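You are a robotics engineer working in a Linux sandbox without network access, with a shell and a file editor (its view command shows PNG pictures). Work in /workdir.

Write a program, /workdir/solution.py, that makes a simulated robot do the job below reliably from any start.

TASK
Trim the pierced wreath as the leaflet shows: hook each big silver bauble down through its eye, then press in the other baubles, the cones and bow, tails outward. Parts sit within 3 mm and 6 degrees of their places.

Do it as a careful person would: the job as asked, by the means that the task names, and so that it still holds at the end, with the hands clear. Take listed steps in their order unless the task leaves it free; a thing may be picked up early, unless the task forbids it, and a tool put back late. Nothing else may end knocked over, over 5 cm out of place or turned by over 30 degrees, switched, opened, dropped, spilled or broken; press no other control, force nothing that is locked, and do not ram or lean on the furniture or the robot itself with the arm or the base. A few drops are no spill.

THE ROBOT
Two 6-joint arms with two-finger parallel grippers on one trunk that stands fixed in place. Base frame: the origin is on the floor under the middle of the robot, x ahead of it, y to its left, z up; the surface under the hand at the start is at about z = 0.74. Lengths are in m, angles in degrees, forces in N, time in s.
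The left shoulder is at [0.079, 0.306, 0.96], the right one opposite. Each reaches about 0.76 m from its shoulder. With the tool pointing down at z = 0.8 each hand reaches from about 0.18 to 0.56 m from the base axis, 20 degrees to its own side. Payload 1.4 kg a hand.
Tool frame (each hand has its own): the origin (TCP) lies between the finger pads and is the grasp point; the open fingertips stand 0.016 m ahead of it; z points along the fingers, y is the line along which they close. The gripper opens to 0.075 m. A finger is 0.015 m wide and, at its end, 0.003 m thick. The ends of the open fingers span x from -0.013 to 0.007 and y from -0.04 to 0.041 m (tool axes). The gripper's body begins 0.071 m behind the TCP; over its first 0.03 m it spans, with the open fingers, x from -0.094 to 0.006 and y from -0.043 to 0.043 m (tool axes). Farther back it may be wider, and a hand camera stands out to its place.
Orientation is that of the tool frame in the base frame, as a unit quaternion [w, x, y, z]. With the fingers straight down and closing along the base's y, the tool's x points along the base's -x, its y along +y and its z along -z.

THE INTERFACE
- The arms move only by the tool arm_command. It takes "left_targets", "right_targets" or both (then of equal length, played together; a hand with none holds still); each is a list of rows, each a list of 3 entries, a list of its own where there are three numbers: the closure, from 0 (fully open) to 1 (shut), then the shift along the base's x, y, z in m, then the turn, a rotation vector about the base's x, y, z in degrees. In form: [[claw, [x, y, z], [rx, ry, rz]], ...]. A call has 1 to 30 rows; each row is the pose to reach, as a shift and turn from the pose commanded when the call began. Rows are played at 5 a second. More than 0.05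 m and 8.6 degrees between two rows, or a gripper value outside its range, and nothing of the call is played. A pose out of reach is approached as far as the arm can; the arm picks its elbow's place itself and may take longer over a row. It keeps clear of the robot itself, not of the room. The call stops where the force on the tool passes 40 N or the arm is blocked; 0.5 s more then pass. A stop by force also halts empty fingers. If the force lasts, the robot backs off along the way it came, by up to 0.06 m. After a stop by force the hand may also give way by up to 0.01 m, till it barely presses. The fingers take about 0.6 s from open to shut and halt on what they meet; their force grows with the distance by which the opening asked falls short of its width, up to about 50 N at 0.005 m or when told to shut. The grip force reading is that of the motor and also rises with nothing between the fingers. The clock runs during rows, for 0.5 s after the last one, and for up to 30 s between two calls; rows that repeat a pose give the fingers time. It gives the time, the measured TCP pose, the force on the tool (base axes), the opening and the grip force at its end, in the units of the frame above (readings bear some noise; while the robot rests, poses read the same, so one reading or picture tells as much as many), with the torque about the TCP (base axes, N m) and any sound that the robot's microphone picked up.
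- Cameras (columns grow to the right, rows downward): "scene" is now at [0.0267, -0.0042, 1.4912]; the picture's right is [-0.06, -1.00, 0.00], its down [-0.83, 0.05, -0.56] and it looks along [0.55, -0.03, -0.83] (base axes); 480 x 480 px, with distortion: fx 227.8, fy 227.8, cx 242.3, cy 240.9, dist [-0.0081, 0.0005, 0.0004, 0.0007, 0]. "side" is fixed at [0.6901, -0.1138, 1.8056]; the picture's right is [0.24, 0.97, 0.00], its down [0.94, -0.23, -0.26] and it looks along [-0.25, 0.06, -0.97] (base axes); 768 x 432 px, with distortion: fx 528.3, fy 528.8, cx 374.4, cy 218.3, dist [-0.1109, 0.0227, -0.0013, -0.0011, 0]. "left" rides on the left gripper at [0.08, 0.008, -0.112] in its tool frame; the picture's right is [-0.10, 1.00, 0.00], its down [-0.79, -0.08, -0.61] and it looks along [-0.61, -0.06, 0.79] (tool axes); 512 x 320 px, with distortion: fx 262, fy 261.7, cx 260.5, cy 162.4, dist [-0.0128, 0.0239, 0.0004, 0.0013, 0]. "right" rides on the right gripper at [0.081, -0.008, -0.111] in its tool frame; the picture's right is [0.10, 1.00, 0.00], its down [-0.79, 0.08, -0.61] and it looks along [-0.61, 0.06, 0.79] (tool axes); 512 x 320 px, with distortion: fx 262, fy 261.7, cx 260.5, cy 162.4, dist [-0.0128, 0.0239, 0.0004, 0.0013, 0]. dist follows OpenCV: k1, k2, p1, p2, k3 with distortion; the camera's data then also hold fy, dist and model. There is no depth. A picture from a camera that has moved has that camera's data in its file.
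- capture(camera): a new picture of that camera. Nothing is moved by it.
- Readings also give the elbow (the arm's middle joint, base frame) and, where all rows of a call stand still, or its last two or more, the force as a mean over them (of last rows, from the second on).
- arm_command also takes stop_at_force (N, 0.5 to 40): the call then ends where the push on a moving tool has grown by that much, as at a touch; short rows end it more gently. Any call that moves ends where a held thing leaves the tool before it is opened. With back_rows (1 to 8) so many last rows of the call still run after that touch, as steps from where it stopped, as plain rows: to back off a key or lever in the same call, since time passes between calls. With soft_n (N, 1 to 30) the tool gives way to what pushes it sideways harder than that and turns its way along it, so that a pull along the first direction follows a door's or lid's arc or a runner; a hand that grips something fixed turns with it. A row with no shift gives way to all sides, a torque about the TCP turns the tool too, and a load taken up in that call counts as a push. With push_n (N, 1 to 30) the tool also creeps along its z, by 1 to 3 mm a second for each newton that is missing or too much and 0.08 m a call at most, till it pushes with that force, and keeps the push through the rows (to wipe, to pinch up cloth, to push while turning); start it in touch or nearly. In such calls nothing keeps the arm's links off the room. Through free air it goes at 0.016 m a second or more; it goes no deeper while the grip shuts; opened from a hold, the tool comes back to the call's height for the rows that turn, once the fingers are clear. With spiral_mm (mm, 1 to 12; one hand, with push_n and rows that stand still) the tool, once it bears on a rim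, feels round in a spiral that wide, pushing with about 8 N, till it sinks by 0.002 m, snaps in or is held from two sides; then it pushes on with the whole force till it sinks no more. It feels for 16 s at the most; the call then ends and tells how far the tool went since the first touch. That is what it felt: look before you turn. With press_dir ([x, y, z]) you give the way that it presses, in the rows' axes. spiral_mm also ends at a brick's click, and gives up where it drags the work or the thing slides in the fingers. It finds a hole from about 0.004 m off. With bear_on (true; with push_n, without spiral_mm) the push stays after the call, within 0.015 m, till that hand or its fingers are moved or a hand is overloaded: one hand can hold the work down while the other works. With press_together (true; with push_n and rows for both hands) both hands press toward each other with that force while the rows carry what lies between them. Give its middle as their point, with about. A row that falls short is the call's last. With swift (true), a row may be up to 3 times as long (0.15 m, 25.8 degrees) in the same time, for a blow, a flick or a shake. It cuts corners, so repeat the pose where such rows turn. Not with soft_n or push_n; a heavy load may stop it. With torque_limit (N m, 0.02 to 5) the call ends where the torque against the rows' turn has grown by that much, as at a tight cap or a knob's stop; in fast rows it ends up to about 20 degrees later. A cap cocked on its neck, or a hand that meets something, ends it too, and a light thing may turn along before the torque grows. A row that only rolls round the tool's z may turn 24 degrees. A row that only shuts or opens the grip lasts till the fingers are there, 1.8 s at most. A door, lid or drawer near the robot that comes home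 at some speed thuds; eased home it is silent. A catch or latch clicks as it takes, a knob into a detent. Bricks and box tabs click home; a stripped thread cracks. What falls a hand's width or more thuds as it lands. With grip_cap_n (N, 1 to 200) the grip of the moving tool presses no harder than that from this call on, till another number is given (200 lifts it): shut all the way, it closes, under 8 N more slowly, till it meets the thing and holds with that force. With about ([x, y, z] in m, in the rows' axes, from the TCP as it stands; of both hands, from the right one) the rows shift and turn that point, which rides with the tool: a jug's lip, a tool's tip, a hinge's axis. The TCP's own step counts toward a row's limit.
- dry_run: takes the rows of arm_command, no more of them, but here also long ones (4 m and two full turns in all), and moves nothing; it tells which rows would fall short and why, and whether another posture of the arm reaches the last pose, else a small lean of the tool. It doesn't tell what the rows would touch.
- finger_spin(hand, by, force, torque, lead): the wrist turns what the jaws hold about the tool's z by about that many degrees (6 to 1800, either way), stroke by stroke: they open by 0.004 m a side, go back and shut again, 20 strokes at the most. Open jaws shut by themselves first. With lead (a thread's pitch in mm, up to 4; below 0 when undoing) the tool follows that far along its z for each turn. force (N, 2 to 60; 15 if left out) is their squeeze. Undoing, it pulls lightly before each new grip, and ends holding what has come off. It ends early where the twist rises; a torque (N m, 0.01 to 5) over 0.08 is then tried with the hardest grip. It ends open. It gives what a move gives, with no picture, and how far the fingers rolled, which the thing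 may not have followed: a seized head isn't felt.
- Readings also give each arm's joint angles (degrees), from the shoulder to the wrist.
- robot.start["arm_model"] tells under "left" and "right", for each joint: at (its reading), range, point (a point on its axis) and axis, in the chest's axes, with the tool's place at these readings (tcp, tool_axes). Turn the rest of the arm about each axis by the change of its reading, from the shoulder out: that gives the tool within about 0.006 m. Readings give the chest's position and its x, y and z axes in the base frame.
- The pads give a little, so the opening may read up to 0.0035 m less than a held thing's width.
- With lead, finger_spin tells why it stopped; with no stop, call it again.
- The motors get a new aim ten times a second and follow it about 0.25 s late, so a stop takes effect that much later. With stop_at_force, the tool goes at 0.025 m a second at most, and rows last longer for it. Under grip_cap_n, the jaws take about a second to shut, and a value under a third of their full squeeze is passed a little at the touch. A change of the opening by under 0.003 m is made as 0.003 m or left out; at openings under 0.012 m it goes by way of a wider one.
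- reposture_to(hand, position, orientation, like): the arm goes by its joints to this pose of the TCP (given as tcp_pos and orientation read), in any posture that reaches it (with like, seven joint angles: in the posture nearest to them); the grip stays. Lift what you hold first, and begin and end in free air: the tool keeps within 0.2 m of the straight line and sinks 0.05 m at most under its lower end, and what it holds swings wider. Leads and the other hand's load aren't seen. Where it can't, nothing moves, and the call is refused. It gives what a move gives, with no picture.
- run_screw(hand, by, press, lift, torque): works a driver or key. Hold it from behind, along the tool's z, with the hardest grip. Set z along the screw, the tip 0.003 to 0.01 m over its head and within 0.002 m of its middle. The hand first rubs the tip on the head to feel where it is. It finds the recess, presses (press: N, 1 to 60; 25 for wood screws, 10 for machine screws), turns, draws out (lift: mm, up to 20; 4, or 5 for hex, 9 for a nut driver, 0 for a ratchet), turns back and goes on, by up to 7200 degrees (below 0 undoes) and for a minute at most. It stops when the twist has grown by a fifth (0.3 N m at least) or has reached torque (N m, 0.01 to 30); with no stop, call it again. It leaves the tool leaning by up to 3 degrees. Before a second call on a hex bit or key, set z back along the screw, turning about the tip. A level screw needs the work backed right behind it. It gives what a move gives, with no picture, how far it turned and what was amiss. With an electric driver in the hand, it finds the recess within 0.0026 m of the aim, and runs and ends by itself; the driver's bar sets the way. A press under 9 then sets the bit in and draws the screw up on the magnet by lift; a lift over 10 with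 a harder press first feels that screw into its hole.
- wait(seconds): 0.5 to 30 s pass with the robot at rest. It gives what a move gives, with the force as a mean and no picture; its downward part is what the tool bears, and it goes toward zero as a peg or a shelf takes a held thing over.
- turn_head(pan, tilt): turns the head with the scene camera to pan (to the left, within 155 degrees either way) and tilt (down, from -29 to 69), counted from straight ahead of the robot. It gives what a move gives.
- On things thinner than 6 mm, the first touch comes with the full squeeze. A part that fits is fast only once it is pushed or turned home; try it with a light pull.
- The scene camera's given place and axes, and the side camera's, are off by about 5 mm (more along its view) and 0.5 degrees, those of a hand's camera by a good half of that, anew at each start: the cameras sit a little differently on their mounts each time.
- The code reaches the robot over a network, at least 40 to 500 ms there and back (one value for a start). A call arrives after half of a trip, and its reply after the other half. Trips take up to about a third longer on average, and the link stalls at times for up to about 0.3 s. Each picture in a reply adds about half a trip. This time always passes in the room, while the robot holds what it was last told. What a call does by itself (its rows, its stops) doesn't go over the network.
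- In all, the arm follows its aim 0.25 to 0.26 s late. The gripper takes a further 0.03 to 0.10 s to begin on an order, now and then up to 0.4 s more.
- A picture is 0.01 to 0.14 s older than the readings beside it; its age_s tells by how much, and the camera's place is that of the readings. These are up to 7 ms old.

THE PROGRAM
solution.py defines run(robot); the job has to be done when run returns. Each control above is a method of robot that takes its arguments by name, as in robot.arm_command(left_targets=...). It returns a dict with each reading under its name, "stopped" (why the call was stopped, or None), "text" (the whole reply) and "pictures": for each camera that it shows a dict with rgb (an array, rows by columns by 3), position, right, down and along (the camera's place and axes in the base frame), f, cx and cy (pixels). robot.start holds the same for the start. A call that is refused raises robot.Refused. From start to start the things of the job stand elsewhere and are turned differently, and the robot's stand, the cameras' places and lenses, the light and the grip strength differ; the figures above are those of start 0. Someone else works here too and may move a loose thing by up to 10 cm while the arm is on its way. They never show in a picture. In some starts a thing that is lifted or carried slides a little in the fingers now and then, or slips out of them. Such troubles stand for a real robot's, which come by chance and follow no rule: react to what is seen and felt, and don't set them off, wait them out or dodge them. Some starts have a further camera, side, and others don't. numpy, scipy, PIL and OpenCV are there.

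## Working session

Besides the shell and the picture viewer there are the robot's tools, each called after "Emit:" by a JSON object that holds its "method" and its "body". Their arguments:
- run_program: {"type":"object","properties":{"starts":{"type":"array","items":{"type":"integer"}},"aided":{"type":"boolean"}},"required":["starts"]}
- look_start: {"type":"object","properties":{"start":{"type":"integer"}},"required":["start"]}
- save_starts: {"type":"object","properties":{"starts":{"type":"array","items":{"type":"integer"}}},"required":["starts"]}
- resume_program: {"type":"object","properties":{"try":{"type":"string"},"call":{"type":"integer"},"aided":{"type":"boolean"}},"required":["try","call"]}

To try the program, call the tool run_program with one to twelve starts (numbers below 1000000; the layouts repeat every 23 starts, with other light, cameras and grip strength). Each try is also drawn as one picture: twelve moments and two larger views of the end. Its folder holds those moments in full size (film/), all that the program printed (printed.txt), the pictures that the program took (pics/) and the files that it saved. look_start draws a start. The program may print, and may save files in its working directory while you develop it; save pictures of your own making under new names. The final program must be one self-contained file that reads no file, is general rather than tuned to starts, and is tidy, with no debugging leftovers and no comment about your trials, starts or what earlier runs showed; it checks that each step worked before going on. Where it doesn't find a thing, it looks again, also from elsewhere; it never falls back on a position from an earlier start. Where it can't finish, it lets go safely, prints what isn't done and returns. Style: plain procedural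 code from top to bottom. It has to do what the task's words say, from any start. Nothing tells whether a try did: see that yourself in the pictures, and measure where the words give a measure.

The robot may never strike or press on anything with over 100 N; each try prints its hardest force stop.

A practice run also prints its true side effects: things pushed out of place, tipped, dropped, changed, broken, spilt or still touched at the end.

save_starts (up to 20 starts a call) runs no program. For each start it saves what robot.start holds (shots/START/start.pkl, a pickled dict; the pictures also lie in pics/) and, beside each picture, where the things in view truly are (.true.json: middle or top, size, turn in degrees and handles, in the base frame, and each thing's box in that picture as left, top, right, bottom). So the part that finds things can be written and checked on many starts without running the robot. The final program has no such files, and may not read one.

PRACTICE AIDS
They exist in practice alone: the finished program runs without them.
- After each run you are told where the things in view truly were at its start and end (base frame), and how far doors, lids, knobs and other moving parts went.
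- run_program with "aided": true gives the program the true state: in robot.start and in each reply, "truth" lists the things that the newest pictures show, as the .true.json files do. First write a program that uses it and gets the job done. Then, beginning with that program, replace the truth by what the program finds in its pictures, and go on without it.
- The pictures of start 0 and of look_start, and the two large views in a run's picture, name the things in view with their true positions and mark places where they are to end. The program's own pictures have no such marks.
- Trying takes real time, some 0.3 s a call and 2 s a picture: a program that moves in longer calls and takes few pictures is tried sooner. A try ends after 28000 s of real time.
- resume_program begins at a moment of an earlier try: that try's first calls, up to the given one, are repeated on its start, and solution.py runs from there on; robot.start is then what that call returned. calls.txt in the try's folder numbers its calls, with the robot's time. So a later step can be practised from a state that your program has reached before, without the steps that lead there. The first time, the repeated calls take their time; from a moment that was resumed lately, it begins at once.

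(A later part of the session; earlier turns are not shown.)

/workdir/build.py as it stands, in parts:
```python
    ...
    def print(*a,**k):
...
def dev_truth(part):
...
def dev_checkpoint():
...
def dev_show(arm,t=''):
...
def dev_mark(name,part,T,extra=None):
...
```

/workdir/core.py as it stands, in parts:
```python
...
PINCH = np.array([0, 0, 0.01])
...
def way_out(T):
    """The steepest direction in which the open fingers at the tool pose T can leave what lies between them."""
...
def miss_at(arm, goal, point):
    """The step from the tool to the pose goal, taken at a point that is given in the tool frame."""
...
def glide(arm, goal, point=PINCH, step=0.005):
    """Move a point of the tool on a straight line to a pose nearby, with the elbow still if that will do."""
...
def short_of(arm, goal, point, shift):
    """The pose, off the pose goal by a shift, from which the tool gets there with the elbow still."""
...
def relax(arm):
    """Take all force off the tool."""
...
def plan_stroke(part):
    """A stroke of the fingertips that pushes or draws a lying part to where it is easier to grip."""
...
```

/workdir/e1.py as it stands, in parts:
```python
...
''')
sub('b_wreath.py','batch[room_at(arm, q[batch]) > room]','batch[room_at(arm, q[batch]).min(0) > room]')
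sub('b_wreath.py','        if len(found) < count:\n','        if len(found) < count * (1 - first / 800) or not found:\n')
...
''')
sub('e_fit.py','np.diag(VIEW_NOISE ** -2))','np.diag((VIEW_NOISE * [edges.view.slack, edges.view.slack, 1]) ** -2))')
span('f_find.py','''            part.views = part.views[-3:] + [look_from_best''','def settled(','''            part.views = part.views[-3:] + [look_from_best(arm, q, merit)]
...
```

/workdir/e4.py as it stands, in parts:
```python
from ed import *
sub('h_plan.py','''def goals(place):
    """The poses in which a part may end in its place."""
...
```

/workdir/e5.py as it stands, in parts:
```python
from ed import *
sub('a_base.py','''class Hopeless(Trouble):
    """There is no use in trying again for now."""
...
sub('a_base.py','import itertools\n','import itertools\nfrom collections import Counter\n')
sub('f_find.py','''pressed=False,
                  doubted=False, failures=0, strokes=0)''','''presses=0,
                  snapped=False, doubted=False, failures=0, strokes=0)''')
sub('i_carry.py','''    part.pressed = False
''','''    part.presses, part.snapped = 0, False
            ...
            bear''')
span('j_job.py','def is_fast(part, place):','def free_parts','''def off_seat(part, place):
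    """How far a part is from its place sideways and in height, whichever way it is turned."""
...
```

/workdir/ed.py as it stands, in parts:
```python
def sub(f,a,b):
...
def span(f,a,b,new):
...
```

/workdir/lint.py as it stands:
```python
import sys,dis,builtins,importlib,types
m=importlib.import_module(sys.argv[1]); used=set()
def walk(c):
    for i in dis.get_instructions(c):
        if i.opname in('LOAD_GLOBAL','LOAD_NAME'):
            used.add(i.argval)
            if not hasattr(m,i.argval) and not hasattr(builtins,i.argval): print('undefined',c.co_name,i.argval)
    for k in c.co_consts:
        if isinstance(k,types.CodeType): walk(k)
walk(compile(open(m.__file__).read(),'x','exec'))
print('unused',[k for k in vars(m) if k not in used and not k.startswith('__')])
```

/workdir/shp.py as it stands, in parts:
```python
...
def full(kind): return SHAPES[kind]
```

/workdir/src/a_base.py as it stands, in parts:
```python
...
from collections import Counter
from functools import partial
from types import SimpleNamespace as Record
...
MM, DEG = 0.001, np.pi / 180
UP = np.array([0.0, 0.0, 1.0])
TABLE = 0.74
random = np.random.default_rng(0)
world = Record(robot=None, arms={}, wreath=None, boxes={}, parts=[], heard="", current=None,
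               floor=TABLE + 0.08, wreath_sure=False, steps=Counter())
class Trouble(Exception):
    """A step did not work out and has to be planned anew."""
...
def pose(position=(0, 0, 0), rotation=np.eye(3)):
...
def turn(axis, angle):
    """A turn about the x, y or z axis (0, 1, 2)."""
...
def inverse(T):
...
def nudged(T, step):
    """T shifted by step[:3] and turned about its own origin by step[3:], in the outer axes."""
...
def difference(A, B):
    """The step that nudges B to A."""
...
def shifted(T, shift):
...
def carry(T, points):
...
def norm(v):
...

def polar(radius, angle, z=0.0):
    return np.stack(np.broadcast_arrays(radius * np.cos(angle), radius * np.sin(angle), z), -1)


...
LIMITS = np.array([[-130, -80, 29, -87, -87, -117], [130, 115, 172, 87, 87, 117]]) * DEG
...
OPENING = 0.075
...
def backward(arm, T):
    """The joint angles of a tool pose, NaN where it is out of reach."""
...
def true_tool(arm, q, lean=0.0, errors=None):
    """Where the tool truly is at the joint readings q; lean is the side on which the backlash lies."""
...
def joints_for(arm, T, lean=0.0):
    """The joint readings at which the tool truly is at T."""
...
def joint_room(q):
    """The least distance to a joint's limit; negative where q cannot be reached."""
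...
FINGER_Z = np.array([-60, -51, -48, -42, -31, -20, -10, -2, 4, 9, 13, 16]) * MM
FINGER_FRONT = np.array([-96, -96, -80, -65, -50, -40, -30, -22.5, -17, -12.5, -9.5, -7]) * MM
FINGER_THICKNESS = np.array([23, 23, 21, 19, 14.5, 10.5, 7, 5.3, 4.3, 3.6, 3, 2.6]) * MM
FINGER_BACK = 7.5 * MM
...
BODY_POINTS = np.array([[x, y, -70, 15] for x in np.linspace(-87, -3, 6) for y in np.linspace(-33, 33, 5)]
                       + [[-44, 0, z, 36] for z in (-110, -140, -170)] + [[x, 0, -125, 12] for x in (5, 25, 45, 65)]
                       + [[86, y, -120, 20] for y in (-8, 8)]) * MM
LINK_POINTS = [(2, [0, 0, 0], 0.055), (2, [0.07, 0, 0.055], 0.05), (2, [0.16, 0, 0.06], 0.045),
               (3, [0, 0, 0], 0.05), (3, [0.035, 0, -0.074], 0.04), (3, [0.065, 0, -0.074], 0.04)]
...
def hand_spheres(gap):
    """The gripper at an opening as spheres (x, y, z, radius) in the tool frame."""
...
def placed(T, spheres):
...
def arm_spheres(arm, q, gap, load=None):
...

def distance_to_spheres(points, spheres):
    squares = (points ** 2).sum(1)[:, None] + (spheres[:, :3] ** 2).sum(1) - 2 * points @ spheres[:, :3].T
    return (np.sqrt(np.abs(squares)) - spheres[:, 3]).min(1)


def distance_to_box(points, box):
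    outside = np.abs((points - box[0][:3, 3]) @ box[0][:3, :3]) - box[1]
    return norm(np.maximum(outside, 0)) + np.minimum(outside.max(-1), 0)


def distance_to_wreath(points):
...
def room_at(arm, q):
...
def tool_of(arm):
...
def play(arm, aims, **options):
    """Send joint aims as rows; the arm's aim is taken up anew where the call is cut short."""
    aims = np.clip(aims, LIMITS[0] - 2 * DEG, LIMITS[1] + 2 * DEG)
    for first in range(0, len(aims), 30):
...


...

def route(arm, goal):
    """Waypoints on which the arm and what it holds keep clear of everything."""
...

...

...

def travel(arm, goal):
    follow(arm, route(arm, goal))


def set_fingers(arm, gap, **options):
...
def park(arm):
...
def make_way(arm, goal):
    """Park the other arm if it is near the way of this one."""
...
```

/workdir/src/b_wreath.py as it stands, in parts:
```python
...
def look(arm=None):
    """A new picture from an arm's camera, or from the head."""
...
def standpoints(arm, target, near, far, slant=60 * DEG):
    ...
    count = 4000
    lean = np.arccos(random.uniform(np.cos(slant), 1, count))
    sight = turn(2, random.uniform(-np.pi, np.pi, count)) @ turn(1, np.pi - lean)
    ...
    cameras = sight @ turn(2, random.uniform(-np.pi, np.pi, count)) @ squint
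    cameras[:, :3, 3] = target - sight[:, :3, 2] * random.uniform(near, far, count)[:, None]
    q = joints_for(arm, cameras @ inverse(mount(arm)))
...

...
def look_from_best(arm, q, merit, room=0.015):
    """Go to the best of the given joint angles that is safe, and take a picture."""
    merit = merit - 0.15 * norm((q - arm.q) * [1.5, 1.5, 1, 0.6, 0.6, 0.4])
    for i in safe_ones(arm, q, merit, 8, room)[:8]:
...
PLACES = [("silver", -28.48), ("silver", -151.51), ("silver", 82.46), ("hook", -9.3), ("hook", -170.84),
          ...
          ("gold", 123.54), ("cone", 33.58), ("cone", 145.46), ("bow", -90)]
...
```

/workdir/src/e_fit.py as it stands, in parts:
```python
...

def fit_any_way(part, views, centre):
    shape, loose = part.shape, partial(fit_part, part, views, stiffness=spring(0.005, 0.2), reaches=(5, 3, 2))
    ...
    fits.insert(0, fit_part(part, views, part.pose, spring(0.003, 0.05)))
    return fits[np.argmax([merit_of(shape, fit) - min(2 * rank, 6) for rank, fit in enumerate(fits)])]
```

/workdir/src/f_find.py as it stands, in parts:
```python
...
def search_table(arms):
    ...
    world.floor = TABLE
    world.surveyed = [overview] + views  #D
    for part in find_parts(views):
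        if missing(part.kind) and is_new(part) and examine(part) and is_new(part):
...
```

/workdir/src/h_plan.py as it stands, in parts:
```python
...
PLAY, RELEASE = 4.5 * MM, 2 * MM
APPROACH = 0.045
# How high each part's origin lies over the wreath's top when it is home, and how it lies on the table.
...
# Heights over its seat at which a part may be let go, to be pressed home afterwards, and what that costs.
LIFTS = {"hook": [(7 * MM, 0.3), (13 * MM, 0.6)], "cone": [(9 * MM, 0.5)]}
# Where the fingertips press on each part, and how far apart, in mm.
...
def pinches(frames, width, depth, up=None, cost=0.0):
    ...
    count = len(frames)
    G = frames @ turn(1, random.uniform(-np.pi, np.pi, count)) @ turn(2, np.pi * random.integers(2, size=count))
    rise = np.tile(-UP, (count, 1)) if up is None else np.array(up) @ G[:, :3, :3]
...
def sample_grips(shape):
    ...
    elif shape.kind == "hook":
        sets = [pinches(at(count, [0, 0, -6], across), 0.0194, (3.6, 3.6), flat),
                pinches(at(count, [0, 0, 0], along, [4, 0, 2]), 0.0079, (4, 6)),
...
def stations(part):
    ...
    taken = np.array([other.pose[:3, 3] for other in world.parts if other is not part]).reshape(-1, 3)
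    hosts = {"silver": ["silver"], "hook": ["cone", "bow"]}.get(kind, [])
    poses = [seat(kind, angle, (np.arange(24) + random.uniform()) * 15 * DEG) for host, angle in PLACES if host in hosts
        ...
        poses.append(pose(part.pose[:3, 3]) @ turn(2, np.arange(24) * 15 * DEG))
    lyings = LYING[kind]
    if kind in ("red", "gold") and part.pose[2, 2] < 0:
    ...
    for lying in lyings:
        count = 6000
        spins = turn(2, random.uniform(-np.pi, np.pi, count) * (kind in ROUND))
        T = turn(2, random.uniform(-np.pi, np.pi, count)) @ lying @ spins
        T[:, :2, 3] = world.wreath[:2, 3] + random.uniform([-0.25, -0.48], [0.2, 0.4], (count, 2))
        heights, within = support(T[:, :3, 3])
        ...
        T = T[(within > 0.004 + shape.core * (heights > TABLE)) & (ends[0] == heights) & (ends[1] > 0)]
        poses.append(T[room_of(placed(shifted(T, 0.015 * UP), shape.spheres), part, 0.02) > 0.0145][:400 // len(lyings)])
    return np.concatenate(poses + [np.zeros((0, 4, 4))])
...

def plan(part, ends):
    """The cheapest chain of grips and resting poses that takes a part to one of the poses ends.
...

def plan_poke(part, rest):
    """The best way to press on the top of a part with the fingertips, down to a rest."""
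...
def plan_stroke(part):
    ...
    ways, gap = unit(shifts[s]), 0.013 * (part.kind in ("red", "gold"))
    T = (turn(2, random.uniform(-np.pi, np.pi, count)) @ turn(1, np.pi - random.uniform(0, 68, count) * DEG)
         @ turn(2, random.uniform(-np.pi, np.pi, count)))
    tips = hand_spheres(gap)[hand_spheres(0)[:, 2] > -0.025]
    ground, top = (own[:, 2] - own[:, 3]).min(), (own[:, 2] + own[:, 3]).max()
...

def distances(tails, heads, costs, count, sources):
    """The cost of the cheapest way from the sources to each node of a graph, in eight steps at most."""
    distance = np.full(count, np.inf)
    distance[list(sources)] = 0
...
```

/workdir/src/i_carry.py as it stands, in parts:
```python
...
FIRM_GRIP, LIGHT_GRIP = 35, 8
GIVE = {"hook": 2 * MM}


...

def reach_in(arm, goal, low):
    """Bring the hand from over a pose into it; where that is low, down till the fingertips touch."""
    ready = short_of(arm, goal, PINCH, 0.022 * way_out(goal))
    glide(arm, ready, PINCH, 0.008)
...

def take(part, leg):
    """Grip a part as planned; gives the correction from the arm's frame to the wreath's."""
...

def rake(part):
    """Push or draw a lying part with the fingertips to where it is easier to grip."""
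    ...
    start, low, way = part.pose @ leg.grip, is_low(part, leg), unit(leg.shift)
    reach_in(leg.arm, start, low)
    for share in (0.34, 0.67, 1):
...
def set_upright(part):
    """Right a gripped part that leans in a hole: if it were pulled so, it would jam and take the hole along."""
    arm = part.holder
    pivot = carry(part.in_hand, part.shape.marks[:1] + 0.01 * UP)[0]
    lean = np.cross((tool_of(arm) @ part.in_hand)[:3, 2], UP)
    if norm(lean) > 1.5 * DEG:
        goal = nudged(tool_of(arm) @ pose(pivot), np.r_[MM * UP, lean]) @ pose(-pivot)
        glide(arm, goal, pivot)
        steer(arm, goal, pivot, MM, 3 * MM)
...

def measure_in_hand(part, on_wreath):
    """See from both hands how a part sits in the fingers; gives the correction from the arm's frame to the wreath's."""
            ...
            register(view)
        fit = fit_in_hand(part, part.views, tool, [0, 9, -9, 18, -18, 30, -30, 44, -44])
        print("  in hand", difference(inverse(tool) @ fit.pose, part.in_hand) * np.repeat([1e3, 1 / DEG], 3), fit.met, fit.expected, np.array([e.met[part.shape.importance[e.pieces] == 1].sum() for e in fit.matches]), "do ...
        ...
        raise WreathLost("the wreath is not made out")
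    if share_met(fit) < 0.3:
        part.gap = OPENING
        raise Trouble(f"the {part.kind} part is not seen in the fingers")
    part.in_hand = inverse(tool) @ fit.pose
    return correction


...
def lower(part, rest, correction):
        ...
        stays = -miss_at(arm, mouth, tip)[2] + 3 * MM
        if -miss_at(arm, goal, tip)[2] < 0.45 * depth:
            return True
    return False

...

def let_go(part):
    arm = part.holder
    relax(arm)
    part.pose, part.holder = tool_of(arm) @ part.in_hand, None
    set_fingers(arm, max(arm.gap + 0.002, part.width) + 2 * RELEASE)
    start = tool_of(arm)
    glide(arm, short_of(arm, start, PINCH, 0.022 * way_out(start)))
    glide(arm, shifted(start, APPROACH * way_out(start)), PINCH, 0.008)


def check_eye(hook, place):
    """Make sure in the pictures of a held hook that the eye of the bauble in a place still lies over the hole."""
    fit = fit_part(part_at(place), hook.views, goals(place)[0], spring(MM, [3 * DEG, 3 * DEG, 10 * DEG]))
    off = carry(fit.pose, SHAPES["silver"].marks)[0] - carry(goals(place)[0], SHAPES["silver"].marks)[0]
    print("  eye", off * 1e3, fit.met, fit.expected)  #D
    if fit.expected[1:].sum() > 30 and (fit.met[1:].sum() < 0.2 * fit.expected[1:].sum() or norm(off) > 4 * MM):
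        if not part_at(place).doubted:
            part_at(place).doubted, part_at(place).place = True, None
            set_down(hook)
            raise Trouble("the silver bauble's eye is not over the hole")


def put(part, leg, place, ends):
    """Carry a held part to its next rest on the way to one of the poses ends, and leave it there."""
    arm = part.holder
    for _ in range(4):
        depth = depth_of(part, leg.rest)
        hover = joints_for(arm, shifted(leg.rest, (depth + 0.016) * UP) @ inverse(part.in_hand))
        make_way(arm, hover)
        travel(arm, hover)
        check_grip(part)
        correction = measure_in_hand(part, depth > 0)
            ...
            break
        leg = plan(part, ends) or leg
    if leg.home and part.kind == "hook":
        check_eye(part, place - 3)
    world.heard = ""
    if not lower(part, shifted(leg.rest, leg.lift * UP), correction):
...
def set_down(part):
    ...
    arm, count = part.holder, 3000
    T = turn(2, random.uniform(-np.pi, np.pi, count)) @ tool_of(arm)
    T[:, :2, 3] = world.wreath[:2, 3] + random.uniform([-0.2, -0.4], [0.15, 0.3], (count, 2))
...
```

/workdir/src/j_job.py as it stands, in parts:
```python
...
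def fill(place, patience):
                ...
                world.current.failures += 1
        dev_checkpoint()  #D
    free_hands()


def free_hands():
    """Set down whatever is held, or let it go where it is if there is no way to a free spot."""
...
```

```bash
cd /workdir && cp -r src src_037 && cat > e7.py <<'E'
from ed import *
# ---- memory
span('a_base.py','def distance_to_spheres','def distance_to_box','''def distance_to_spheres(points, spheres):
    distances = [np.zeros(0)]
    for first in range(0, len(points), 4000):
        some = points[first:first + 4000]
        squares = (some ** 2).sum(1)[:, None] + (spheres[:, :3] ** 2).sum(1) - 2 * some @ spheres[:, :3].T
        distances.append((np.sqrt(np.abs(squares)) - spheres[:, 3]).min(1))
    return np.concatenate(distances)


''')
sub('a_base.py','aims = np.clip(aims, LIMITS[0] - 2 * DEG, LIMITS[1] + 2 * DEG)','aims = np.clip(aims, np.minimum(LIMITS[0] - 2 * DEG, arm.aim), np.maximum(LIMITS[1] + 2 * DEG, arm.aim))')
# ---- routes
span('a_base.py','def route(arm','def travel','''def joint_distance(a, b):
    return norm((b - a) * [1.5, 1.5, 1, 0.6, 0.6, 0.4])


def detours(arm, goal):
    """Joint angles over and behind the two ends of a move, through which it may lead."""
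    nodes = []
    for q in (arm.q, goal, (arm.q + goal) / 2):
        tool = true_tool(arm, q)
        nodes += [joints_for(arm, shifted(tool, rise * way)) for rise in (0.05, 0.11) for way in (UP, -tool[:3, 2])]
        nodes += [q - [0, lift * DEG, 0, 0, 0, 0] for lift in (12, 30)]
        nodes.append(np.r_[q[0], arm.park[1:4], 0, q[5]])
    return [tuple(q) for q in nodes if joint_room(q) > 0]


def explore(start, goal, is_free):
    """Grow trees of random free moves from both ends till they meet; gives the path, or None."""
    trees = [{start: [start]}, {goal: [goal]}]
    for attempt in range(700):
        own, other = trees if attempt % 2 else trees[::-1]
        target = random.uniform(*LIMITS)
        near = min(own, key=partial(joint_distance, target))
        new = tuple(near + (target - near) * min(1, random.uniform(0.1, 0.7) / joint_distance(target, near)))
        if is_free(near, new):
            own[new] = own[near] + [new]
            if is_free(new, across := min(other, key=partial(joint_distance, np.array(new)))):
                path = own[new] + other[across][::-1]
                return path[::-1] if path[0] == goal else path
    return None


def route(arm, goal):
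    """Waypoints on which the arm and what it holds keep clear of everything."""
    if joint_room(goal) < 0:
        raise Trouble(f"the {arm.name} arm does not reach")
    start, end = tuple(arm.q), tuple(goal)
    at_ends = np.minimum(room_at(arm, np.array([start, end])), 0.015)[..., None]
    slopes = 0.03 + 2 * np.maximum(-at_ends, 0)

    @cache
    def is_free(a, b):
        path = np.linspace(a, b, int(joint_distance(np.array(a), b) / (1.5 * DEG)) + 3)
        wanted = (at_ends + slopes * np.array([joint_distance(arm.q, path), joint_distance(goal, path)])).min(1)
        wanted = np.minimum(wanted, 0.025) - 0.002
        return all((room_at(arm, path[some]) > wanted[:, some]).all() for some in (slice(3, None, 8), slice(None)))

    if is_free(start, end):
        return [goal]
    paths = [(start, *via, end) for count in (1, 2) for via in itertools.permutations(detours(arm, goal), count)]
    paths.sort(key=lambda path: (joint_distance(np.array(path[1:]), path[:-1]) + 0.05).sum())
    path = next((path for path in paths if all(map(is_free, path, path[1:]))), None) or explore(start, end, is_free)
    if not path:
        raise Trouble(f"no free way for the {arm.name} arm")
    waypoints = [start]
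    while waypoints[-1] != end:
        waypoints.append(next(node for node in path[::-1] if is_free(waypoints[-1], node)))
    return np.array(waypoints[1:])


''')
sub('a_base.py','from functools import partial','from functools import cache, partial')
sub('b_wreath.py',"merit = merit - 0.15 * norm((q - arm.q) * [1.5, 1.5, 1, 0.6, 0.6, 0.4])","merit = merit - 0.15 * joint_distance(arm.q, q)")
# ---- planner
sub('h_plan.py','LIFTS = {"hook": [(7 * MM, 0.3), (13 * MM, 0.6)], "cone": [(9 * MM, 0.5)]}','LIFTS = {"hook": [(7 * MM, 1.5), (13 * MM, 2.5)], "cone": [(9 * MM, 1)]}')
span('h_plan.py','        sets = [pinches(at(count, [0, 0, -6], across), 0.0194','    else:','''        sets = [pinches(at(count, [0, 0, -10], across, [0, 0, -6]), 0.0194, (3.6, 3.6), flat),
                pinches(at(count, [0, 0, 0], along, [3, 0, 0]), 0.0079, (0, 4)),
                pinches(at(count, [-2, 0, 0], along, [2, 0, 0]) @ turn(0, 90 * DEG), 0.0123, (0.5, 3), flat, 0.7)]
''')
span('h_plan.py','''    hosts = {"silver": ["silver"]''','    lyings = LYING[kind]','''    spins = np.arange(24) * 15 * DEG
    poses = [seat(kind, angle, spins + random.uniform()) for host, angle in PLACES if host == kind == "silver"
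             and (norm(taken - carry(world.wreath, polar(HOLE_CIRCLE, angle * DEG)[None])) > 0.03).all()]
    if kind == "silver" and not part.holder:
        poses.append(pose(part.pose[:3, 3]) @ turn(2, spins))
''')
sub('h_plan.py','''        count = 6000
        spins = turn(2, random.uniform(-np.pi, np.pi, count) * (kind in ROUND))
        T = turn(2, random.uniform(-np.pi, np.pi, count)) @ lying @ spins
''','''        count = 3000
        T = turn(2, any_angles(count)) @ lying @ turn(2, any_angles(count) * (kind in ROUND))
''')
sub('h_plan.py','[:400 // len(lyings)]','[:200 // len(lyings)]')
sub('a_base.py','def polar(radius','''def any_angles(count):
    return random.uniform(-np.pi, np.pi, count)


def downward(count, slant):
    """Random orientations whose z axes point down within an angle."""
    lean = np.arccos(random.uniform(np.cos(slant), 1, count))
    return turn(2, any_angles(count)) @ turn(1, np.pi - lean) @ turn(2, any_angles(count))


def polar(radius''')
span('b_wreath.py','    lean = np.arccos(random.uniform(np.cos(slant), 1, count))','    cameras[:, :3, 3] = target','''    sight = downward(count, slant)
    cameras = sight @ turn(0, -random.uniform(13, 23, count) * DEG) @ turn(1, random.uniform(-22, 22, count) * DEG)
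''')
span('h_plan.py','def plan(part, ends)','def plan_poke','''def distance_to_fingers(points, gap):
    """How far points in the tool frame are from the fingers at an opening."""
    x, y, z = np.moveaxis(points, -1, 0)
    y, front, thickness = np.abs(y) - gap / 2, np.interp(z, FINGER_Z, FINGER_FRONT), np.interp(z, FINGER_Z, FINGER_THICKNESS)
    outside = [np.maximum(0.7 * (front - x), x - FINGER_BACK), np.maximum(-y, y - thickness), z - TIP]
    return norm(np.maximum(np.stack(outside, -1), 0))


def room_between(relative, given, taken):
    """How much room two hands leave each other on a part. The taking one is at the poses relative to the giving one,
    and the two hold the part by the given and taken widths."""
    bodies = placed(relative, BODY_POINTS)
    distance = distance_to_spheres(bodies[..., :3].reshape(-1, 3), BODY_POINTS).reshape(len(bodies), -1)
    rooms = [(distance - bodies[..., 3]).min(1) - 0.015]
    for gaps in ((given, taken), (given, taken + 2 * PLAY), (given + 2 * RELEASE, taken)):
        for T, (own, other) in ((relative, gaps), (inverse(relative), gaps[::-1])):
            hand = placed(T, hand_spheres(other))
            rooms.append((distance_to_fingers(hand[..., :3], own[:, None]) - 1.5 * hand[..., 3]).min(1))
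    return np.min(rooms, 0)


# A part's way is sought in a graph. Its nodes are each arm's grips and then the poses in which the part may rest:
# first where it is, then where it may end. On an edge it is taken, put down or passed from hand to hand.
EDGE = np.dtype([("tail", int), ("head", int), ("cost", float), ("lift", float), ("checked", bool)])


def add_edges(graph, tails, heads, costs, lift=0.0):
    edges = np.zeros(len(costs), EDGE)
    edges["tail"], edges["head"], edges["cost"], edges["lift"] = tails, heads, costs, lift
    graph.edges = np.concatenate([graph.edges, edges])


def add_rests(graph, which, taking, putting, lift=0.0, toll=0.0):
    """Add the edges on which the part is taken from some of its rests, or put there."""
    grips = graph.grips.poses if putting else graph.grips.firsts
    for some in np.array_split(which, len(which) // 25 + 1):
        a, r, g, costs = reachable(graph.part, shifted(graph.rests[some], lift * UP), grips)
        hands, rests, costs = a * graph.size + g, 2 * graph.size + some[r], costs + graph.grips.costs[g] + toll
        if taking:
            add_edges(graph, rests, hands, costs)
        if putting:
            add_edges(graph, hands, rests, costs, lift)


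def add_passes(graph):
    """Add edges on which the part is passed on, from grips that are easy to come by to grips that lead on well."""
    edges, size = graph.edges, graph.size
    hands, outer = np.minimum(edges["tail"], edges["head"]), is_outer(graph)
    for group in itertools.product((hands < size, hands >= size), (edges["tail"] == hands, edges["head"] == hands)):
        check_edges(graph, random.permutation(np.flatnonzero(outer & group[0] & group[1] & ~edges["checked"]))[:250])
    behind, ahead = (cost[:2 * size].reshape(2, size) for cost in costs_to_ends(graph, edges[edges["checked"] | ~outer]))
    for a in (0, 1):
        orders = [np.argsort(cost)[:np.isfinite(cost).sum()] for cost in (behind[a], ahead[1 - a])]
        given, taken = (np.r_[order[:50], random.permutation(order[50:])[:40]] for order in orders)
        cosines = np.einsum("aik,bik->kab", graph.grips.poses[given, :3, :3], graph.grips.poses[taken, :3, :3])
        i, j = np.nonzero((np.abs(cosines[1]) < 0.6) & (np.abs(cosines[2]) < 0.55))
        add_edges(graph, a * size + given[i], (1 - a) * size + taken[j], 1.2 + graph.grips.costs[taken[j]] + cosines[2, i, j] ** 2)


def is_outer(graph):
    """Which edges take the part from where it is or put it where it may end."""
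    rests = np.maximum(graph.edges["tail"], graph.edges["head"]) - 2 * graph.size
    return (rests >= 0) & (rests <= len(graph.goals))


def check_edges(graph, which):
    """Add to the costs of edges for what the hands come near."""
    edges, grips, size = graph.edges[which], graph.grips, graph.size
    hands, rests = np.minimum(edges["tail"], edges["head"]), np.maximum(edges["tail"], edges["head"]) - 2 * size
    taking, g = edges["head"] == hands, hands % size
    for a, arm in enumerate(world.arms.values()):
        if (own := (rests >= 0) & (hands // size == a)).any():
            poses = np.where(taking[own, None, None], grips.firsts[g[own]], grips.poses[g[own]])
            edges["cost"][own] += crowding(arm, graph.part, shifted(graph.rests[rests[own]], edges["lift"][own, None] * UP),
                                           poses, grips.widths[g[own]], np.where(taking[own], PLAY, RELEASE))
    if (rests < 0).any():
        given, taken = edges["tail"][rests < 0] % size, edges["head"][rests < 0] % size
        room = room_between(inverse(grips.poses[given]) @ grips.poses[taken], grips.widths[given], grips.widths[taken])
        edges["cost"][rests < 0] += np.where(room > 2 * MM, 3 * np.maximum(1 - room / 0.006, 0) ** 2, np.inf)
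    edges["checked"] = True
    graph.edges[which] = edges


def costs_to_ends(graph, edges):
    """The cost of the cheapest way from the start to each node, and from each node to a goal, in eight steps at most."""
    behind, ahead = np.full((2, 2 * graph.size + len(graph.rests)), np.inf)
    behind[graph.start], ahead[graph.goals] = 0, 0
    tails, heads, costs = (np.ascontiguousarray(edges[key]) for key in ("tail", "head", "cost"))
    for _ in range(8):
        np.minimum.at(behind, heads, behind[tails] + costs)
        np.minimum.at(ahead, tails, ahead[heads] + costs)
    return behind, ahead


def cheapest(graph):
    """The edges of the cheapest way through the graph. Only those of the most promising ways are checked for room."""
    edges = graph.edges
    for _ in range(100):
        behind, ahead = costs_to_ends(graph, edges)
        through = behind[edges["tail"]] + edges["cost"] + ahead[edges["head"]]
        best = through < ahead[graph.start] + 1e-6
        if edges["checked"][best].all():
            return edges[best][np.argsort(behind[edges["tail"][best]])]
        urgency = np.where(edges["checked"], np.inf, through - 0.7 * is_outer(graph) - 100 * best)
        batch = np.argsort(urgency)[:120]
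        check_edges(graph, batch[np.isfinite(urgency[batch])])
    return edges[:0]


def plan(part, ends):
    """The cheapest way to bring a part to one of the poses ends: the grip in which it is carried first,
    and the rest or the other hand's grip to which that leads. None if there is no way."""
    arms, grips = list(world.arms.values()), useful_grips(part, ends[0])
    rests, size = np.concatenate([part.pose[None], ends, stations(part)]), len(grips.poses)
    graph = Record(part=part, grips=grips, rests=rests, size=size, start=2 * size, edges=np.zeros(0, EDGE),
                   goals=2 * size + 1 + np.arange(len(ends)))
    if part.holder:
        grips.poses[0] = grips.firsts[0] = inverse(part.in_hand)
        grips.widths[0], graph.start = part.width, size * (part.holder is arms[1])
    else:
        add_rests(graph, np.array([0]), True, False)
    for lift, toll in [(0, 0), *LIFTS.get(part.kind, ())]:
        add_rests(graph, 1 + np.arange(len(ends)), False, True, lift, toll)
    way = cheapest(graph)
    for enough, by_stations in ((3.4, False), (4.4, True)):
        if not len(way) or way["cost"].sum() > enough - bool(part.holder):
            if by_stations:
                add_rests(graph, np.arange(1 + len(ends), len(rests)), True, True)
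            add_passes(graph)
            way = cheapest(graph)
    print("  plan cost %.2f" % way["cost"].sum(), "edges", len(graph.edges), "legs", [(("LR"[e["head"] // size], round(grips.widths[e["head"] % size] * 1e3)) if e["head"] < 2 * size else ("put", round(e["lift"] * 1e3))) + ((round(np.arccos(-(rests[max(e["head"], e["tail"]) - 2 * size] @ grips.poses[min(e["head"], e["tail"]) % size])[2, 2]) / DEG),) if max(e["head"], e["tail"]) >= 2 * size else ("pass",)) + (round(float(e["cost"]), 1),) for e in way])  #D
    if not len(way):
        print("  no plan", "at start", np.isfinite(graph.edges["cost"][graph.edges["tail"] == graph.start]).sum(), "at goal", np.isfinite(graph.edges["cost"][np.isin(graph.edges["head"], graph.goals)]).sum())  #D
        return None

    def grip_at(node):
        return Record(arm=arms[node // size], grip=grips.firsts[node % size], squared=grips.poses[node % size],
                      width=grips.widths[node % size])

    edge = way[0 if part.holder else 1]
    leg = grip_at(edge["tail"])
    leg.taker = grip_at(edge["head"]) if edge["head"] < 2 * size else None
    leg.rest, leg.lift, leg.home = rests[max(edge["head"] - 2 * size, 0)], edge["lift"], edge["head"] in graph.goals
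    return leg


def plan_meeting(part, taker):
    """Joint angles at which a held part can be taken over by the other hand, low over the middle of the table."""
    giver, count = part.holder, 20000
    T = pose(random.uniform([0.26, -0.2, 0.84], [0.52, 0.2, 0.98], (count, 3))) @ downward(count, 85 * DEG)
    T = T[joint_room(backward(giver, T)) > 0]
    arms = [giver, giver, taker.arm, taker.arm]
    tools = [tool @ pose(-out * UP) for tool in (T, T @ part.in_hand @ taker.grip) for out in (0, STANDOFF)]
    q = np.array([joints_for(arm, tool) for arm, tool in zip(arms, tools)])
    costs = strain(q).sum(0) + 4 * T[:, 2, 3] + 0.1 * np.nan_to_num(joint_distance(giver.q, q[0]))
    for i in np.argsort(costs)[:min(np.isfinite(costs).sum(), 200)]:
        bodies = [arm_spheres(arm, angles, 0.04) for arm, angles in zip(arms, q[:, i])]
        spheres, links = np.vstack(bodies), len(LINK_POINTS)
        apart = min((distance_to_spheres(one[:, :3], other[:links]) - one[:, 3]).min()
                    for one, other in ((bodies[0], bodies[2]), (bodies[2], bodies[0])))
        if min(room_of(spheres, part, 0.03), (spheres[:, 2] - spheres[:, 3]).min() - TABLE, apart - 0.02) > 0.025:
            return q[0, i]
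    raise Trouble(f"there is no room to pass the {part.kind} part on")


''')
span('h_plan.py','\n\ndef distances(tails',None,'')
sub('h_plan.py','APPROACH = 0.045','APPROACH, STANDOFF = 0.045, 0.06')
sub('h_plan.py','''    T = (turn(2, random.uniform(-np.pi, np.pi, count)) @ turn(1, np.pi - random.uniform(0, 68, count) * DEG)
         @ turn(2, random.uniform(-np.pi, np.pi, count)))
''','''    T = turn(2, any_angles(count)) @ turn(1, np.pi - random.uniform(0, 68, count) * DEG) @ turn(2, any_angles(count))
''')
sub('h_plan.py','turn(1, random.uniform(-np.pi, np.pi, count))','turn(1, any_angles(count))')
sub('i_carry.py','turn(2, random.uniform(-np.pi, np.pi, count))','turn(2, any_angles(count))')
# ---- taking and passing
sub('i_carry.py','''def reach_in(arm, goal, low):
    """Bring the hand from over a pose into it; where that is low, down till the fingertips touch."""
    ready = short_of(arm, goal, PINCH, 0.022 * way_out(goal))''','''def reach_in(arm, goal, way, low):
    """Bring the hand into a pose from the given way; where that is low, down till the fingertips touch."""
    ready = short_of(arm, goal, PINCH, 0.022 * way)''')
span('i_carry.py','def take(part, leg)','def rake','''def back_off(arm, width, way):
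    """Open the fingers a little beyond a width and draw them back along a way."""
    relax(arm)
    set_fingers(arm, max(arm.gap + 0.002, width) + 2 * RELEASE)
    start = tool_of(arm)
    glide(arm, short_of(arm, start, PINCH, 0.022 * way))
    glide(arm, shifted(start, APPROACH * way), PINCH, 0.008)


def close_on(part, leg, T, way, low):
    """Bring the fingers around a part at the pose T and shut them on it."""
    arm = leg.arm
    reach_in(arm, T @ leg.grip, way, low)
    off = difference(inverse(tool_of(arm)) @ T, inverse(leg.grip))
    set_fingers(arm, 0, grip_cap_n=LIGHT_GRIP if is_askew(leg) else FIRM_GRIP)
    dev_show(arm, "closed on %.1f" % (leg.width * 1e3))  #D
    if not leg.width - GIVE.get(part.kind, 0.005) < arm.gap < leg.width + 0.003 + 0.002 * is_askew(leg):
        back_off(arm, leg.width + PLAY, way)
        raise Trouble(f"the {part.kind} part was not gripped as planned")
    part.holder, part.width, part.gap = arm, leg.width, arm.gap
    part.in_hand = nudged(inverse(leg.grip), off * [1, 0, not low, 0, 1, 0])


def take(part, leg):
    """Grip a part as planned; gives the correction from the arm's frame to the wreath's."""
    correction = approach(part, leg, leg.width + 2 * PLAY)
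    T = inverse(correction) @ part.pose
    close_on(part, leg, T, way_out(T @ leg.grip), is_low(part, leg))
    return correction


''')
sub('i_carry.py','reach_in(leg.arm, start, low)','reach_in(leg.arm, start, way_out(start), low)')
span('i_carry.py','def let_go(part)','def check_eye','''def let_go(part):
    arm = part.holder
    part.pose, part.holder = tool_of(arm) @ part.in_hand, None
    back_off(arm, part.width, way_out(tool_of(arm)))


def hand_over(part, taker):
    """Pass a held part to the other hand, which takes it as planned."""
    giver, arm, width = part.holder, taker.arm, part.width
    meeting = plan_meeting(part, taker)
    make_way(giver, meeting)
    travel(giver, meeting)
    check_grip(part)
    tool = tool_of(giver)
    set_fingers(arm, taker.width + 2 * PLAY)
    travel(arm, joints_for(arm, tool @ part.in_hand @ taker.grip @ pose(-STANDOFF * UP)))
    part.views = [look(giver), look(arm)]
    part.views[1].slack = 4
    fit = fit_in_hand(part, part.views, tool, TURNS_IN_HAND)
    print("  to pass", difference(inverse(tool) @ fit.pose, part.in_hand) * np.repeat([1e3, 1 / DEG], 3), fit.met, fit.expected, np.array(fit.slips).ravel(), dev_truth(part))  #D
    dev_mark("pass", part, fit.pose, tool)  #D
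    accept_in_hand(part, fit, tool)
    if room_between((part.in_hand @ taker.grip)[None], np.array([width]), np.array([taker.width]))[0] < MM:
        raise Trouble(f"the {part.kind} part has moved in the fingers")
    part.views[1].slack = 0.3
    T = fit_part(part, part.views[1:], fit.pose, spring(1.5 * MM, 0.3 * DEG), (6, 4, 3, 2)).pose
    close_on(part, taker, T, -(T @ taker.grip)[:3, 2], False)
    back_off(giver, width, -tool[:3, 2])


''')
sub('i_carry.py','fit = fit_in_hand(part, part.views, tool, [0, 9, -9, 18, -18, 30, -30, 44, -44])','fit = fit_in_hand(part, part.views, tool, TURNS_IN_HAND)')
sub('i_carry.py','GIVE = {"hook": 2 * MM}','GIVE = {"hook": 2 * MM}\nTURNS_IN_HAND = (0, 9, -9, 18, -18, 30, -30, 44, -44)')
sub('i_carry.py','''    if share_met(fit) < 0.3:
        part.gap = OPENING
        raise Trouble(f"the {part.kind} part is not seen in the fingers")
    part.in_hand = inverse(tool) @ fit.pose
    return correction
''','''    accept_in_hand(part, fit, tool)
    return correction
''')
sub('i_carry.py','def measure_in_hand','''def accept_in_hand(part, fit, tool):
    """Go by a fit of a held part from now on; if that is poor, the part counts as slipped."""
    if share_met(fit) < 0.3:
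        part.gap = OPENING
        raise Trouble(f"the {part.kind} part is not seen in the fingers")
    part.in_hand = inverse(tool) @ fit.pose


def measure_in_hand''')
sub('i_carry.py','''    arm = part.holder
    for _ in range(4):
        depth = depth_of(part, leg.rest)
''','''    arm = part.holder
    for _ in range(4):
        if leg.taker:
            return hand_over(part, leg.taker)
        depth = depth_of(part, leg.rest)
''')
sub('i_carry.py','''        leg = plan(part, ends) or leg
''','''        leg = plan(part, ends) or leg
    else:
        raise Trouble(f"the {part.kind} part keeps turning in the fingers")
''')
sub('i_carry.py','''        if -miss_at(arm, goal, tip)[2] < 0.45 * depth:
            return True
''','''        if norm(miss_at(arm, goal, tip)[:2]) > 6 * MM:
            return False
        if -miss_at(arm, goal, tip)[2] < 0.45 * depth:
            return True
''')
sub('j_job.py','''        dev_checkpoint()  #D
    free_hands()
''','''        dev_checkpoint()  #D
    free_hands()
    for part in world.parts:
        part.views = []
''')
sub('f_find.py','''    world.surveyed = [overview] + views  #D
''','')
# ---- standing hooks must be in a hole
sub('e_fit.py','def fit_any_way','''def buried(shape, T):
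    """How many of a shape's spheres lie inside the wreath but in none of its holes."""
    local = carry(inverse(world.wreath) @ T, shape.spheres[:, :3])
    bores, angles = np.array([(BORES[kind], angle * DEG) for kind, angle in PLACES]).T
    in_hole = (norm((local[:, None] - polar(HOLE_CIRCLE, angles))[..., :2]) < bores + 3 * MM).any(1)
    return ((local[:, 2] < -3 * MM) & (np.abs(norm(local[:, :2]) - HOLE_CIRCLE) < 0.022) & ~in_hole).sum()


def fit_any_way''')
sub('e_fit.py','merit_of(shape, fit) - min(2 * rank, 6) for','merit_of(shape, fit) - 4 * buried(shape, fit.pose) - min(2 * rank, 6)\n                           for')
E
python3 e7.py && python3 build.py && python3 lint.py core; cat t18.py | head -40; cat t9.py
```

```text
unused ['run', 'say']
from dv import *
rec.restore(C,f'runs/016_start10/ck.pkl')
O=pickle.load(open('v/layouts2.pkl','rb'))
def layout(s,upto):
    L,world.wreath,world.boxes,E=O[s]; world.floor=TABLE; [setattr(world.arms[n],"errors",e) for n,e in E.items()]; world.parts=[new_part(*x) for x in L]
    for place,(kind,ang) in enumerate(PLACES[:upto]):
        p=[p for p in world.parts if p.kind==kind and p.place is None][0]; p.place=place; p.pose=goals(place)[0]
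if __name__=='__main__':
  for s in (10,0,3):
    layout(s,3); p=[p for p in world.parts if p.kind=='hook'][0]
    R=stations(p); G,W=sample_grips(p.shape); G=G[W>.015]; W=W[W>.015]
    ang=np.arctan2(-G[:,2,2],np.abs(G[:,1,2]))/DEG   # tilt toward the legs when lying
    cam=np.sign(-G[:,2,0]*0+G[:,2,0])  # camera on the bead's side
    for name,sel in (('up',R[:,2,2]>.9),('lying table',(R[:,2,2]<.1)&(R[:,2,3]<.76)),('lying board',(R[:,2,2]<.1)&(R[:,2,3]>.76))):
        Q=R[sel][:120]
        for arm in world.arms.values():
            r,g=np.indices((len(Q),len(G))).reshape(2,-1); T=Q[r]@G[g]; ok=(T[:,2,2]<-.3)&np.isfinite(strain(joints_for(arm,T))); r,g=r[ok],g[ok]
            c=crowding(arm,p,Q[r],G[g],W[g],np.full(len(g),PLAY)); f=np.isfinite(c)
            for sg in (1,-1):
                m=cam[g]==sg
                print(s,name,len(Q),arm.name,sg,'reach',np.histogram(ang[g][m],np.arange(20,75,5))[0],'free',np.histogram(ang[g][m&f],np.arange(20,75,5))[0])
from t18 import *
ORDER=eval(sys.argv[3])
for s in map(int,sys.argv[1].split(',')):
    layout(s,0)
    for place in ORDER:
        kind=PLACES[place][0]; g=goals(place)[0]
        p=min([p for p in world.parts if p.kind==kind and p.place is None],key=lambda p:norm(p.pose[:3,3]-g[:3,3]))
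        if kind in sys.argv[2]:
            for k in range(4):
                say(s,place,kind,p.pose[:2,3],end='')
                if plan(p,goals(place)): break
                try: L=plan_stroke(p); p.pose=shifted(p.pose,L.shift)
                except Trouble as t: say(s,place,'FAILED',t); break
        p.place=place; p.pose=g
```

```bash
cd /workdir && cat > t42.py <<'E'
from t18 import *
import resource
for s in map(int,sys.argv[1].split(',')):
    layout(s,0)
    for a in world.arms.values(): a.q=a.park
    for place in range(15):
        kind=PLACES[place][0]; g=goals(place)[0]
        P=[p for p in world.parts if p.kind==kind and p.place is None]
        if not P: continue
        p=min(P,key=lambda p:norm(p.pose[:3,3]-g[:3,3]))
        if kind in sys.argv[2]:
            for k in range(4):
                t=time.time(); say(s,place,kind,np.round(p.pose[:2,3],2),end='')
                if leg:=plan(p,goals(place)):
                    if leg.taker:
                        p.holder,p.in_hand=leg.arm,inverse(leg.squared)
                        try: q=plan_meeting(p,leg.taker)
                        except Trouble as e: say('    NO MEETING')
                        p.holder=None
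                    if time.time()-t>6: say('     slow %.1f'%(time.time()-t))
                    break
                try: L=plan_stroke(p); p.pose=shifted(p.pose,L.shift)
                except Trouble as t: say(s,place,'FAILED',t); break
        p.place=place; p.pose=g
say(resource.getrusage(0).ru_maxrss//1024,'MB')
E
time python3 t42.py 0,3,10,20,21,22 hook 2>&1 | sed "s/[' ]\+/ /g; s/plan cost//; s/legs//; s/np.float64//g" | cut -c1-200
```

```text
0 3 hook [0.46 0.2 ]  6.81 edges 123445  [( L , 19, 15, 1.2), ( put , 0, 15, 1.0), ( L , 19, 3, 1.0), ( R , 8, pass , 2.3), ( put , 0, 10, 1.3)]
0 4 hook [0.65 0.18]  7.02 edges 113112  [( L , 12, 31, 1.8), ( put , 0, 31, 1.8), ( R , 19, 6, 1.0), ( L , 8, pass , 1.3), ( put , 0, 23, 1.1)]
0 5 hook [0.33 0.23]  7.17 edges 115758  [( R , 12, 46, 1.9), ( L , 19, pass , 2.0), ( put , 7, 44, 3.3)]
3 3 hook [0.67 0.23]  0.00 edges 64381  []
 no plan at start 46 at goal 47
 stroke left merit 3.97 square 0.96 cost 0.05 tilt 34 [-35.35 42.13 0. ] [ 13.62 -16.47 -1.68] 186
3 3 hook [0.63 0.27]  0.00 edges 91520  []
 no plan at start 172 at goal 35
3 3 FAILED there is no better spot for the hook part
3 4 hook [0.32 0.1 ]  3.54 edges 16531  [( L , 19, 14, 1.0), ( R , 8, pass , 1.5), ( put , 0, 17, 1.0)]
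 NO MEETING
3 5 hook [0.35 0.21]  9.99 edges 106760  [( L , 12, 38, 3.0), ( R , 19, pass , 1.9), ( R , 19, pass , 1.9), ( put , 7, 40, 3.2)]
10 3 hook [0.26 0.15]  9.23 edges 138455  [( L , 12, 5, 2.2), ( put , 0, 5, 2.3), ( R , 19, 53, 1.2), ( put , 7, 37, 3.5)]
10 4 hook [0.54 0.15]  3.51 edges 8128  [( L , 19, 16, 1.0), ( R , 8, pass , 1.4), ( put , 0, 18, 1.1)]
 NO MEETING
10 5 hook [0.4 0.33]  7.40 edges 134363  [( L , 19, 11, 1.0), ( R , 8, pass , 1.3), ( R , 8, pass , 1.3), ( put , 7, 23, 3.7)]
20 3 hook [0.28 0.29]  7.63 edges 143047  [( L , 19, 8, 1.0), ( put , 0, 8, 1.0), ( L , 19, 4, 1.0), ( R , 8, pass , 2.5), ( put , 0, 10, 2.1)]
20 4 hook [0.51 0.33]  8.75 edges 104615  [( L , 19, 8, 3.4), ( put , 0, 53, 1.7), ( R , 19, 15, 1.0), ( L , 8, pass , 1.5), ( put , 0, 24, 1.2)]
20 5 hook [0.26 0.32]  7.63 edges 123017  [( L , 19, 7, 1.0), ( put , 0, 7, 1.0), ( R , 19, 2, 1.0), ( L , 8, pass , 1.9), ( put , 0, 12, 2.7)]
21 3 hook [0.44 0.14]  7.71 edges 102177  [( L , 12, 13, 1.7), ( put , 0, 13, 1.7), ( L , 19, 14, 1.0), ( R , 8, pass , 1.7), ( put , 0, 9, 1.5)]
21 4 hook [0.35 0.15]  8.27 edges 118422  [( R , 12, 37, 1.8), ( put , 0, 37, 1.8), ( R , 19, 8, 1.0), ( L , 8, pass , 2.5), ( put , 0, 20, 1.1)]
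21 5 hook [0.64 0.24]  8.89 edges 91314  [( L , 19, 42, 1.2), ( R , 8, pass , 2.8), ( put , 13, 37, 5.0)]
22 3 hook [0.47 0.24]  8.56 edges 114957  [( L , 12, 13, 1.7), ( put , 0, 13, 1.7), ( L , 19, 7, 1.0), ( R , 8, pass , 2.5), ( put , 0, 33, 1.6)]
22 4 hook [0.63 0.29]  8.88 edges 108390  [( L , 12, 25, 1.8), ( put , 0, 25, 1.8), ( R , 19, 55, 1.3), ( put , 13, 35, 4.1)]
22 5 hook [0.48 0.45]  6.52 edges 129151  [( L , 12, 39, 1.8), ( R , 19, pass , 2.1), ( put , 0, 17, 2.6)]
254 MB
real	0m48.593s
user	0m47.957s
sys	0m0.834s
```

```bash
cd /workdir && cat > t43.py <<'E'
from t18 import *
layout(10,3); L,R=world.arms.values()
n=30000; T=pose(random.uniform([0.26,-0.2,0.84],[0.52,0.2,0.98],(n,3)))@downward(n,85*DEG)
T=T[strain(backward(L,T))<.5][:3000]; print(len(T))
def giver(z,p,side,flat):
    F=pose([0,0,z*MM])@turn(2,90*DEG); G=F@turn(1,(90*flat+p*flat)*DEG)@turn(2,np.pi*side)
    rise=np.array([0,1,0])@G[:3,:3]; rise=rise*-np.sign(rise[2]); along=-TIP_HALF*np.clip(rise[0]/.42,-1,1); h=3.6*MM-along*rise[0]-TIP_HALF*abs(rise[0])
    return G@pose(-(np.array([along,0,TIP])+rise*h))
def taker(p,side): return pose([0.5*MM,0,1*MM])@turn(1,np.pi+p*DEG)@turn(2,np.pi*side)@pose([0,0,-TIP+1.5*MM])
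for flat in (1,-1):
  for gs in (0,1):
    for gp in (-30,-15,0,15,30):
        G=giver(-9,gp,gs,flat); s='flat %2d z_g.zh %5.2f cam.zh %2d |'%(flat,G[2,2],np.sign(G[2,0]))
        for ts in (0,1):
            for tp in (-35,0,35):
                K=taker(tp,ts); rel=inverse(G)@K; ok=(strain(backward(R,T@rel))<.5).mean()
                r=[room_between((inverse(giver(z,gp,gs,flat))@K)[None],np.array([.0194]),np.array([.0079]))[0]*1e3 for z in(-9,-15)]
                s+=' %4.1f%% %3.0f %3.0f |'%(ok*100,*r)
        print(s)
print([(ts,tp,taker(tp,ts)[0,2].round(1),taker(tp,ts)[0,0].round(1)) for ts in(0,1) for tp in (-35,0,35)])
E
python3 t43.py
```

```text
3000
flat  1 z_g.zh  0.50 cam.zh -1 |  1.7%   0   2 |  2.1%   0   2 |  5.3%   0   0 | 11.8%   0   0 | 12.9%   0   2 | 15.8%   0   2 |
flat  1 z_g.zh  0.26 cam.zh -1 |  2.2%   0   1 |  3.5%   0   1 |  5.4%   0   0 | 15.3%   0   0 | 17.7%   0   1 | 20.9%   0   0 |
flat  1 z_g.zh  0.00 cam.zh -1 |  2.8%  -0   0 |  5.3%   0   0 |  6.6%  -0   0 | 19.1%  -0   0 | 24.8%   0   1 | 26.5%   0   0 |
flat  1 z_g.zh -0.26 cam.zh -1 |  3.4% -19 -19 |  7.0% -18 -19 |  8.7%  -9 -10 | 22.0%  -9 -10 | 29.9% -18 -19 | 32.0% -19 -19 |
flat  1 z_g.zh -0.50 cam.zh -1 |  4.7% -40 -39 |  9.5% -37 -37 | 11.4% -21 -21 | 23.7% -21 -22 | 34.2% -37 -38 | 36.7% -39 -39 |
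flat  1 z_g.zh  0.50 cam.zh  1 |  1.9%   0   3 |  1.9%   0   2 |  2.3%   0   0 | 15.0%   0   0 |  6.7%   0   2 |  2.6%   0   2 |
flat  1 z_g.zh  0.26 cam.zh  1 |  3.4%   1   4 |  3.7%   1   4 |  3.7%   0   1 | 18.8%   0   2 |  9.9%   1   4 |  4.4%   0   3 |
flat  1 z_g.zh  0.00 cam.zh  1 |  6.7%   2   6 |  6.4%   2   7 |  5.0%   0   4 | 22.9%   0   4 | 13.3%   2   7 |  6.2%   1   5 |
flat  1 z_g.zh -0.26 cam.zh  1 | 11.9%   3   6 | 10.2%   3   7 |  6.8%   0   4 | 25.2%   0   5 | 16.6%   2   7 |  8.2%   2   5 |
flat  1 z_g.zh -0.50 cam.zh  1 | 17.8%  -5  -7 | 14.5%   1   5 |  9.1%  -0   2 | 26.6%  -0   2 | 18.4%   2   5 | 10.2%  -5  -7 |
flat -1 z_g.zh  0.50 cam.zh  1 |  2.6%   0   3 |  6.7%   0   2 | 15.0%   0   0 |  2.3%   0   0 |  2.0%   0   2 |  1.9%   0   2 |
flat -1 z_g.zh  0.26 cam.zh  1 |  4.4%   1   4 |  9.9%   1   4 | 18.8%   0   1 |  3.7%   0   2 |  3.7%   1   4 |  3.4%   0   3 |
flat -1 z_g.zh  0.00 cam.zh  1 |  6.3%   2   6 | 13.3%   2   7 | 22.9%   0   4 |  5.0%   0   4 |  6.4%   2   7 |  6.6%   1   5 |
flat -1 z_g.zh -0.26 cam.zh  1 |  8.3%   3   6 | 16.6%   3   7 | 25.1%   0   4 |  6.8%   0   5 | 10.3%   2   7 | 11.9%   2   5 |
flat -1 z_g.zh -0.50 cam.zh  1 | 10.3%  -5  -7 | 18.4%   1   5 | 26.5%  -0   2 |  9.0%  -0   2 | 14.5%   2   5 | 17.8%  -5  -7 |
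flat -1 z_g.zh  0.50 cam.zh -1 | 15.7%   0   2 | 12.9%   0   2 | 11.8%   0   0 |  5.3%   0   0 |  2.1%   0   2 |  1.7%   0   2 |
flat -1 z_g.zh  0.26 cam.zh -1 | 21.0%   0   1 | 17.7%   0   1 | 15.2%   0   0 |  5.4%   0   0 |  3.5%   0   1 |  2.2%   0   0 |
flat -1 z_g.zh  0.00 cam.zh -1 | 26.4%  -0   0 | 24.6%   0   0 | 19.1%  -0   0 |  6.6%  -0   0 |  5.3%   0   1 |  2.7%   0   0 |
flat -1 z_g.zh -0.26 cam.zh -1 | 32.0% -19 -19 | 29.9% -18 -19 | 22.0%  -9 -10 |  8.7%  -9 -10 |  7.0% -18 -19 |  3.4% -19 -19 |
flat -1 z_g.zh -0.50 cam.zh -1 | 36.7% -40 -39 | 34.1% -37 -37 | 23.7% -21 -21 | 11.5% -21 -22 |  9.5% -37 -38 |  4.7% -39 -39 |
[(0, -35, np.float64(0.6), np.float64(-0.8)), (0, 0, np.float64(0.0), np.float64(-1.0)), (0, 35, np.float64(-0.6), np.float64(-0.8)), (1, -35, np.float64(0.6), np.float64(0.8)), (1, 0, np.float64(0.0), np.float64(1.0)), (1, 35, np.float64(-0.6), np.float64(0.8))]
```

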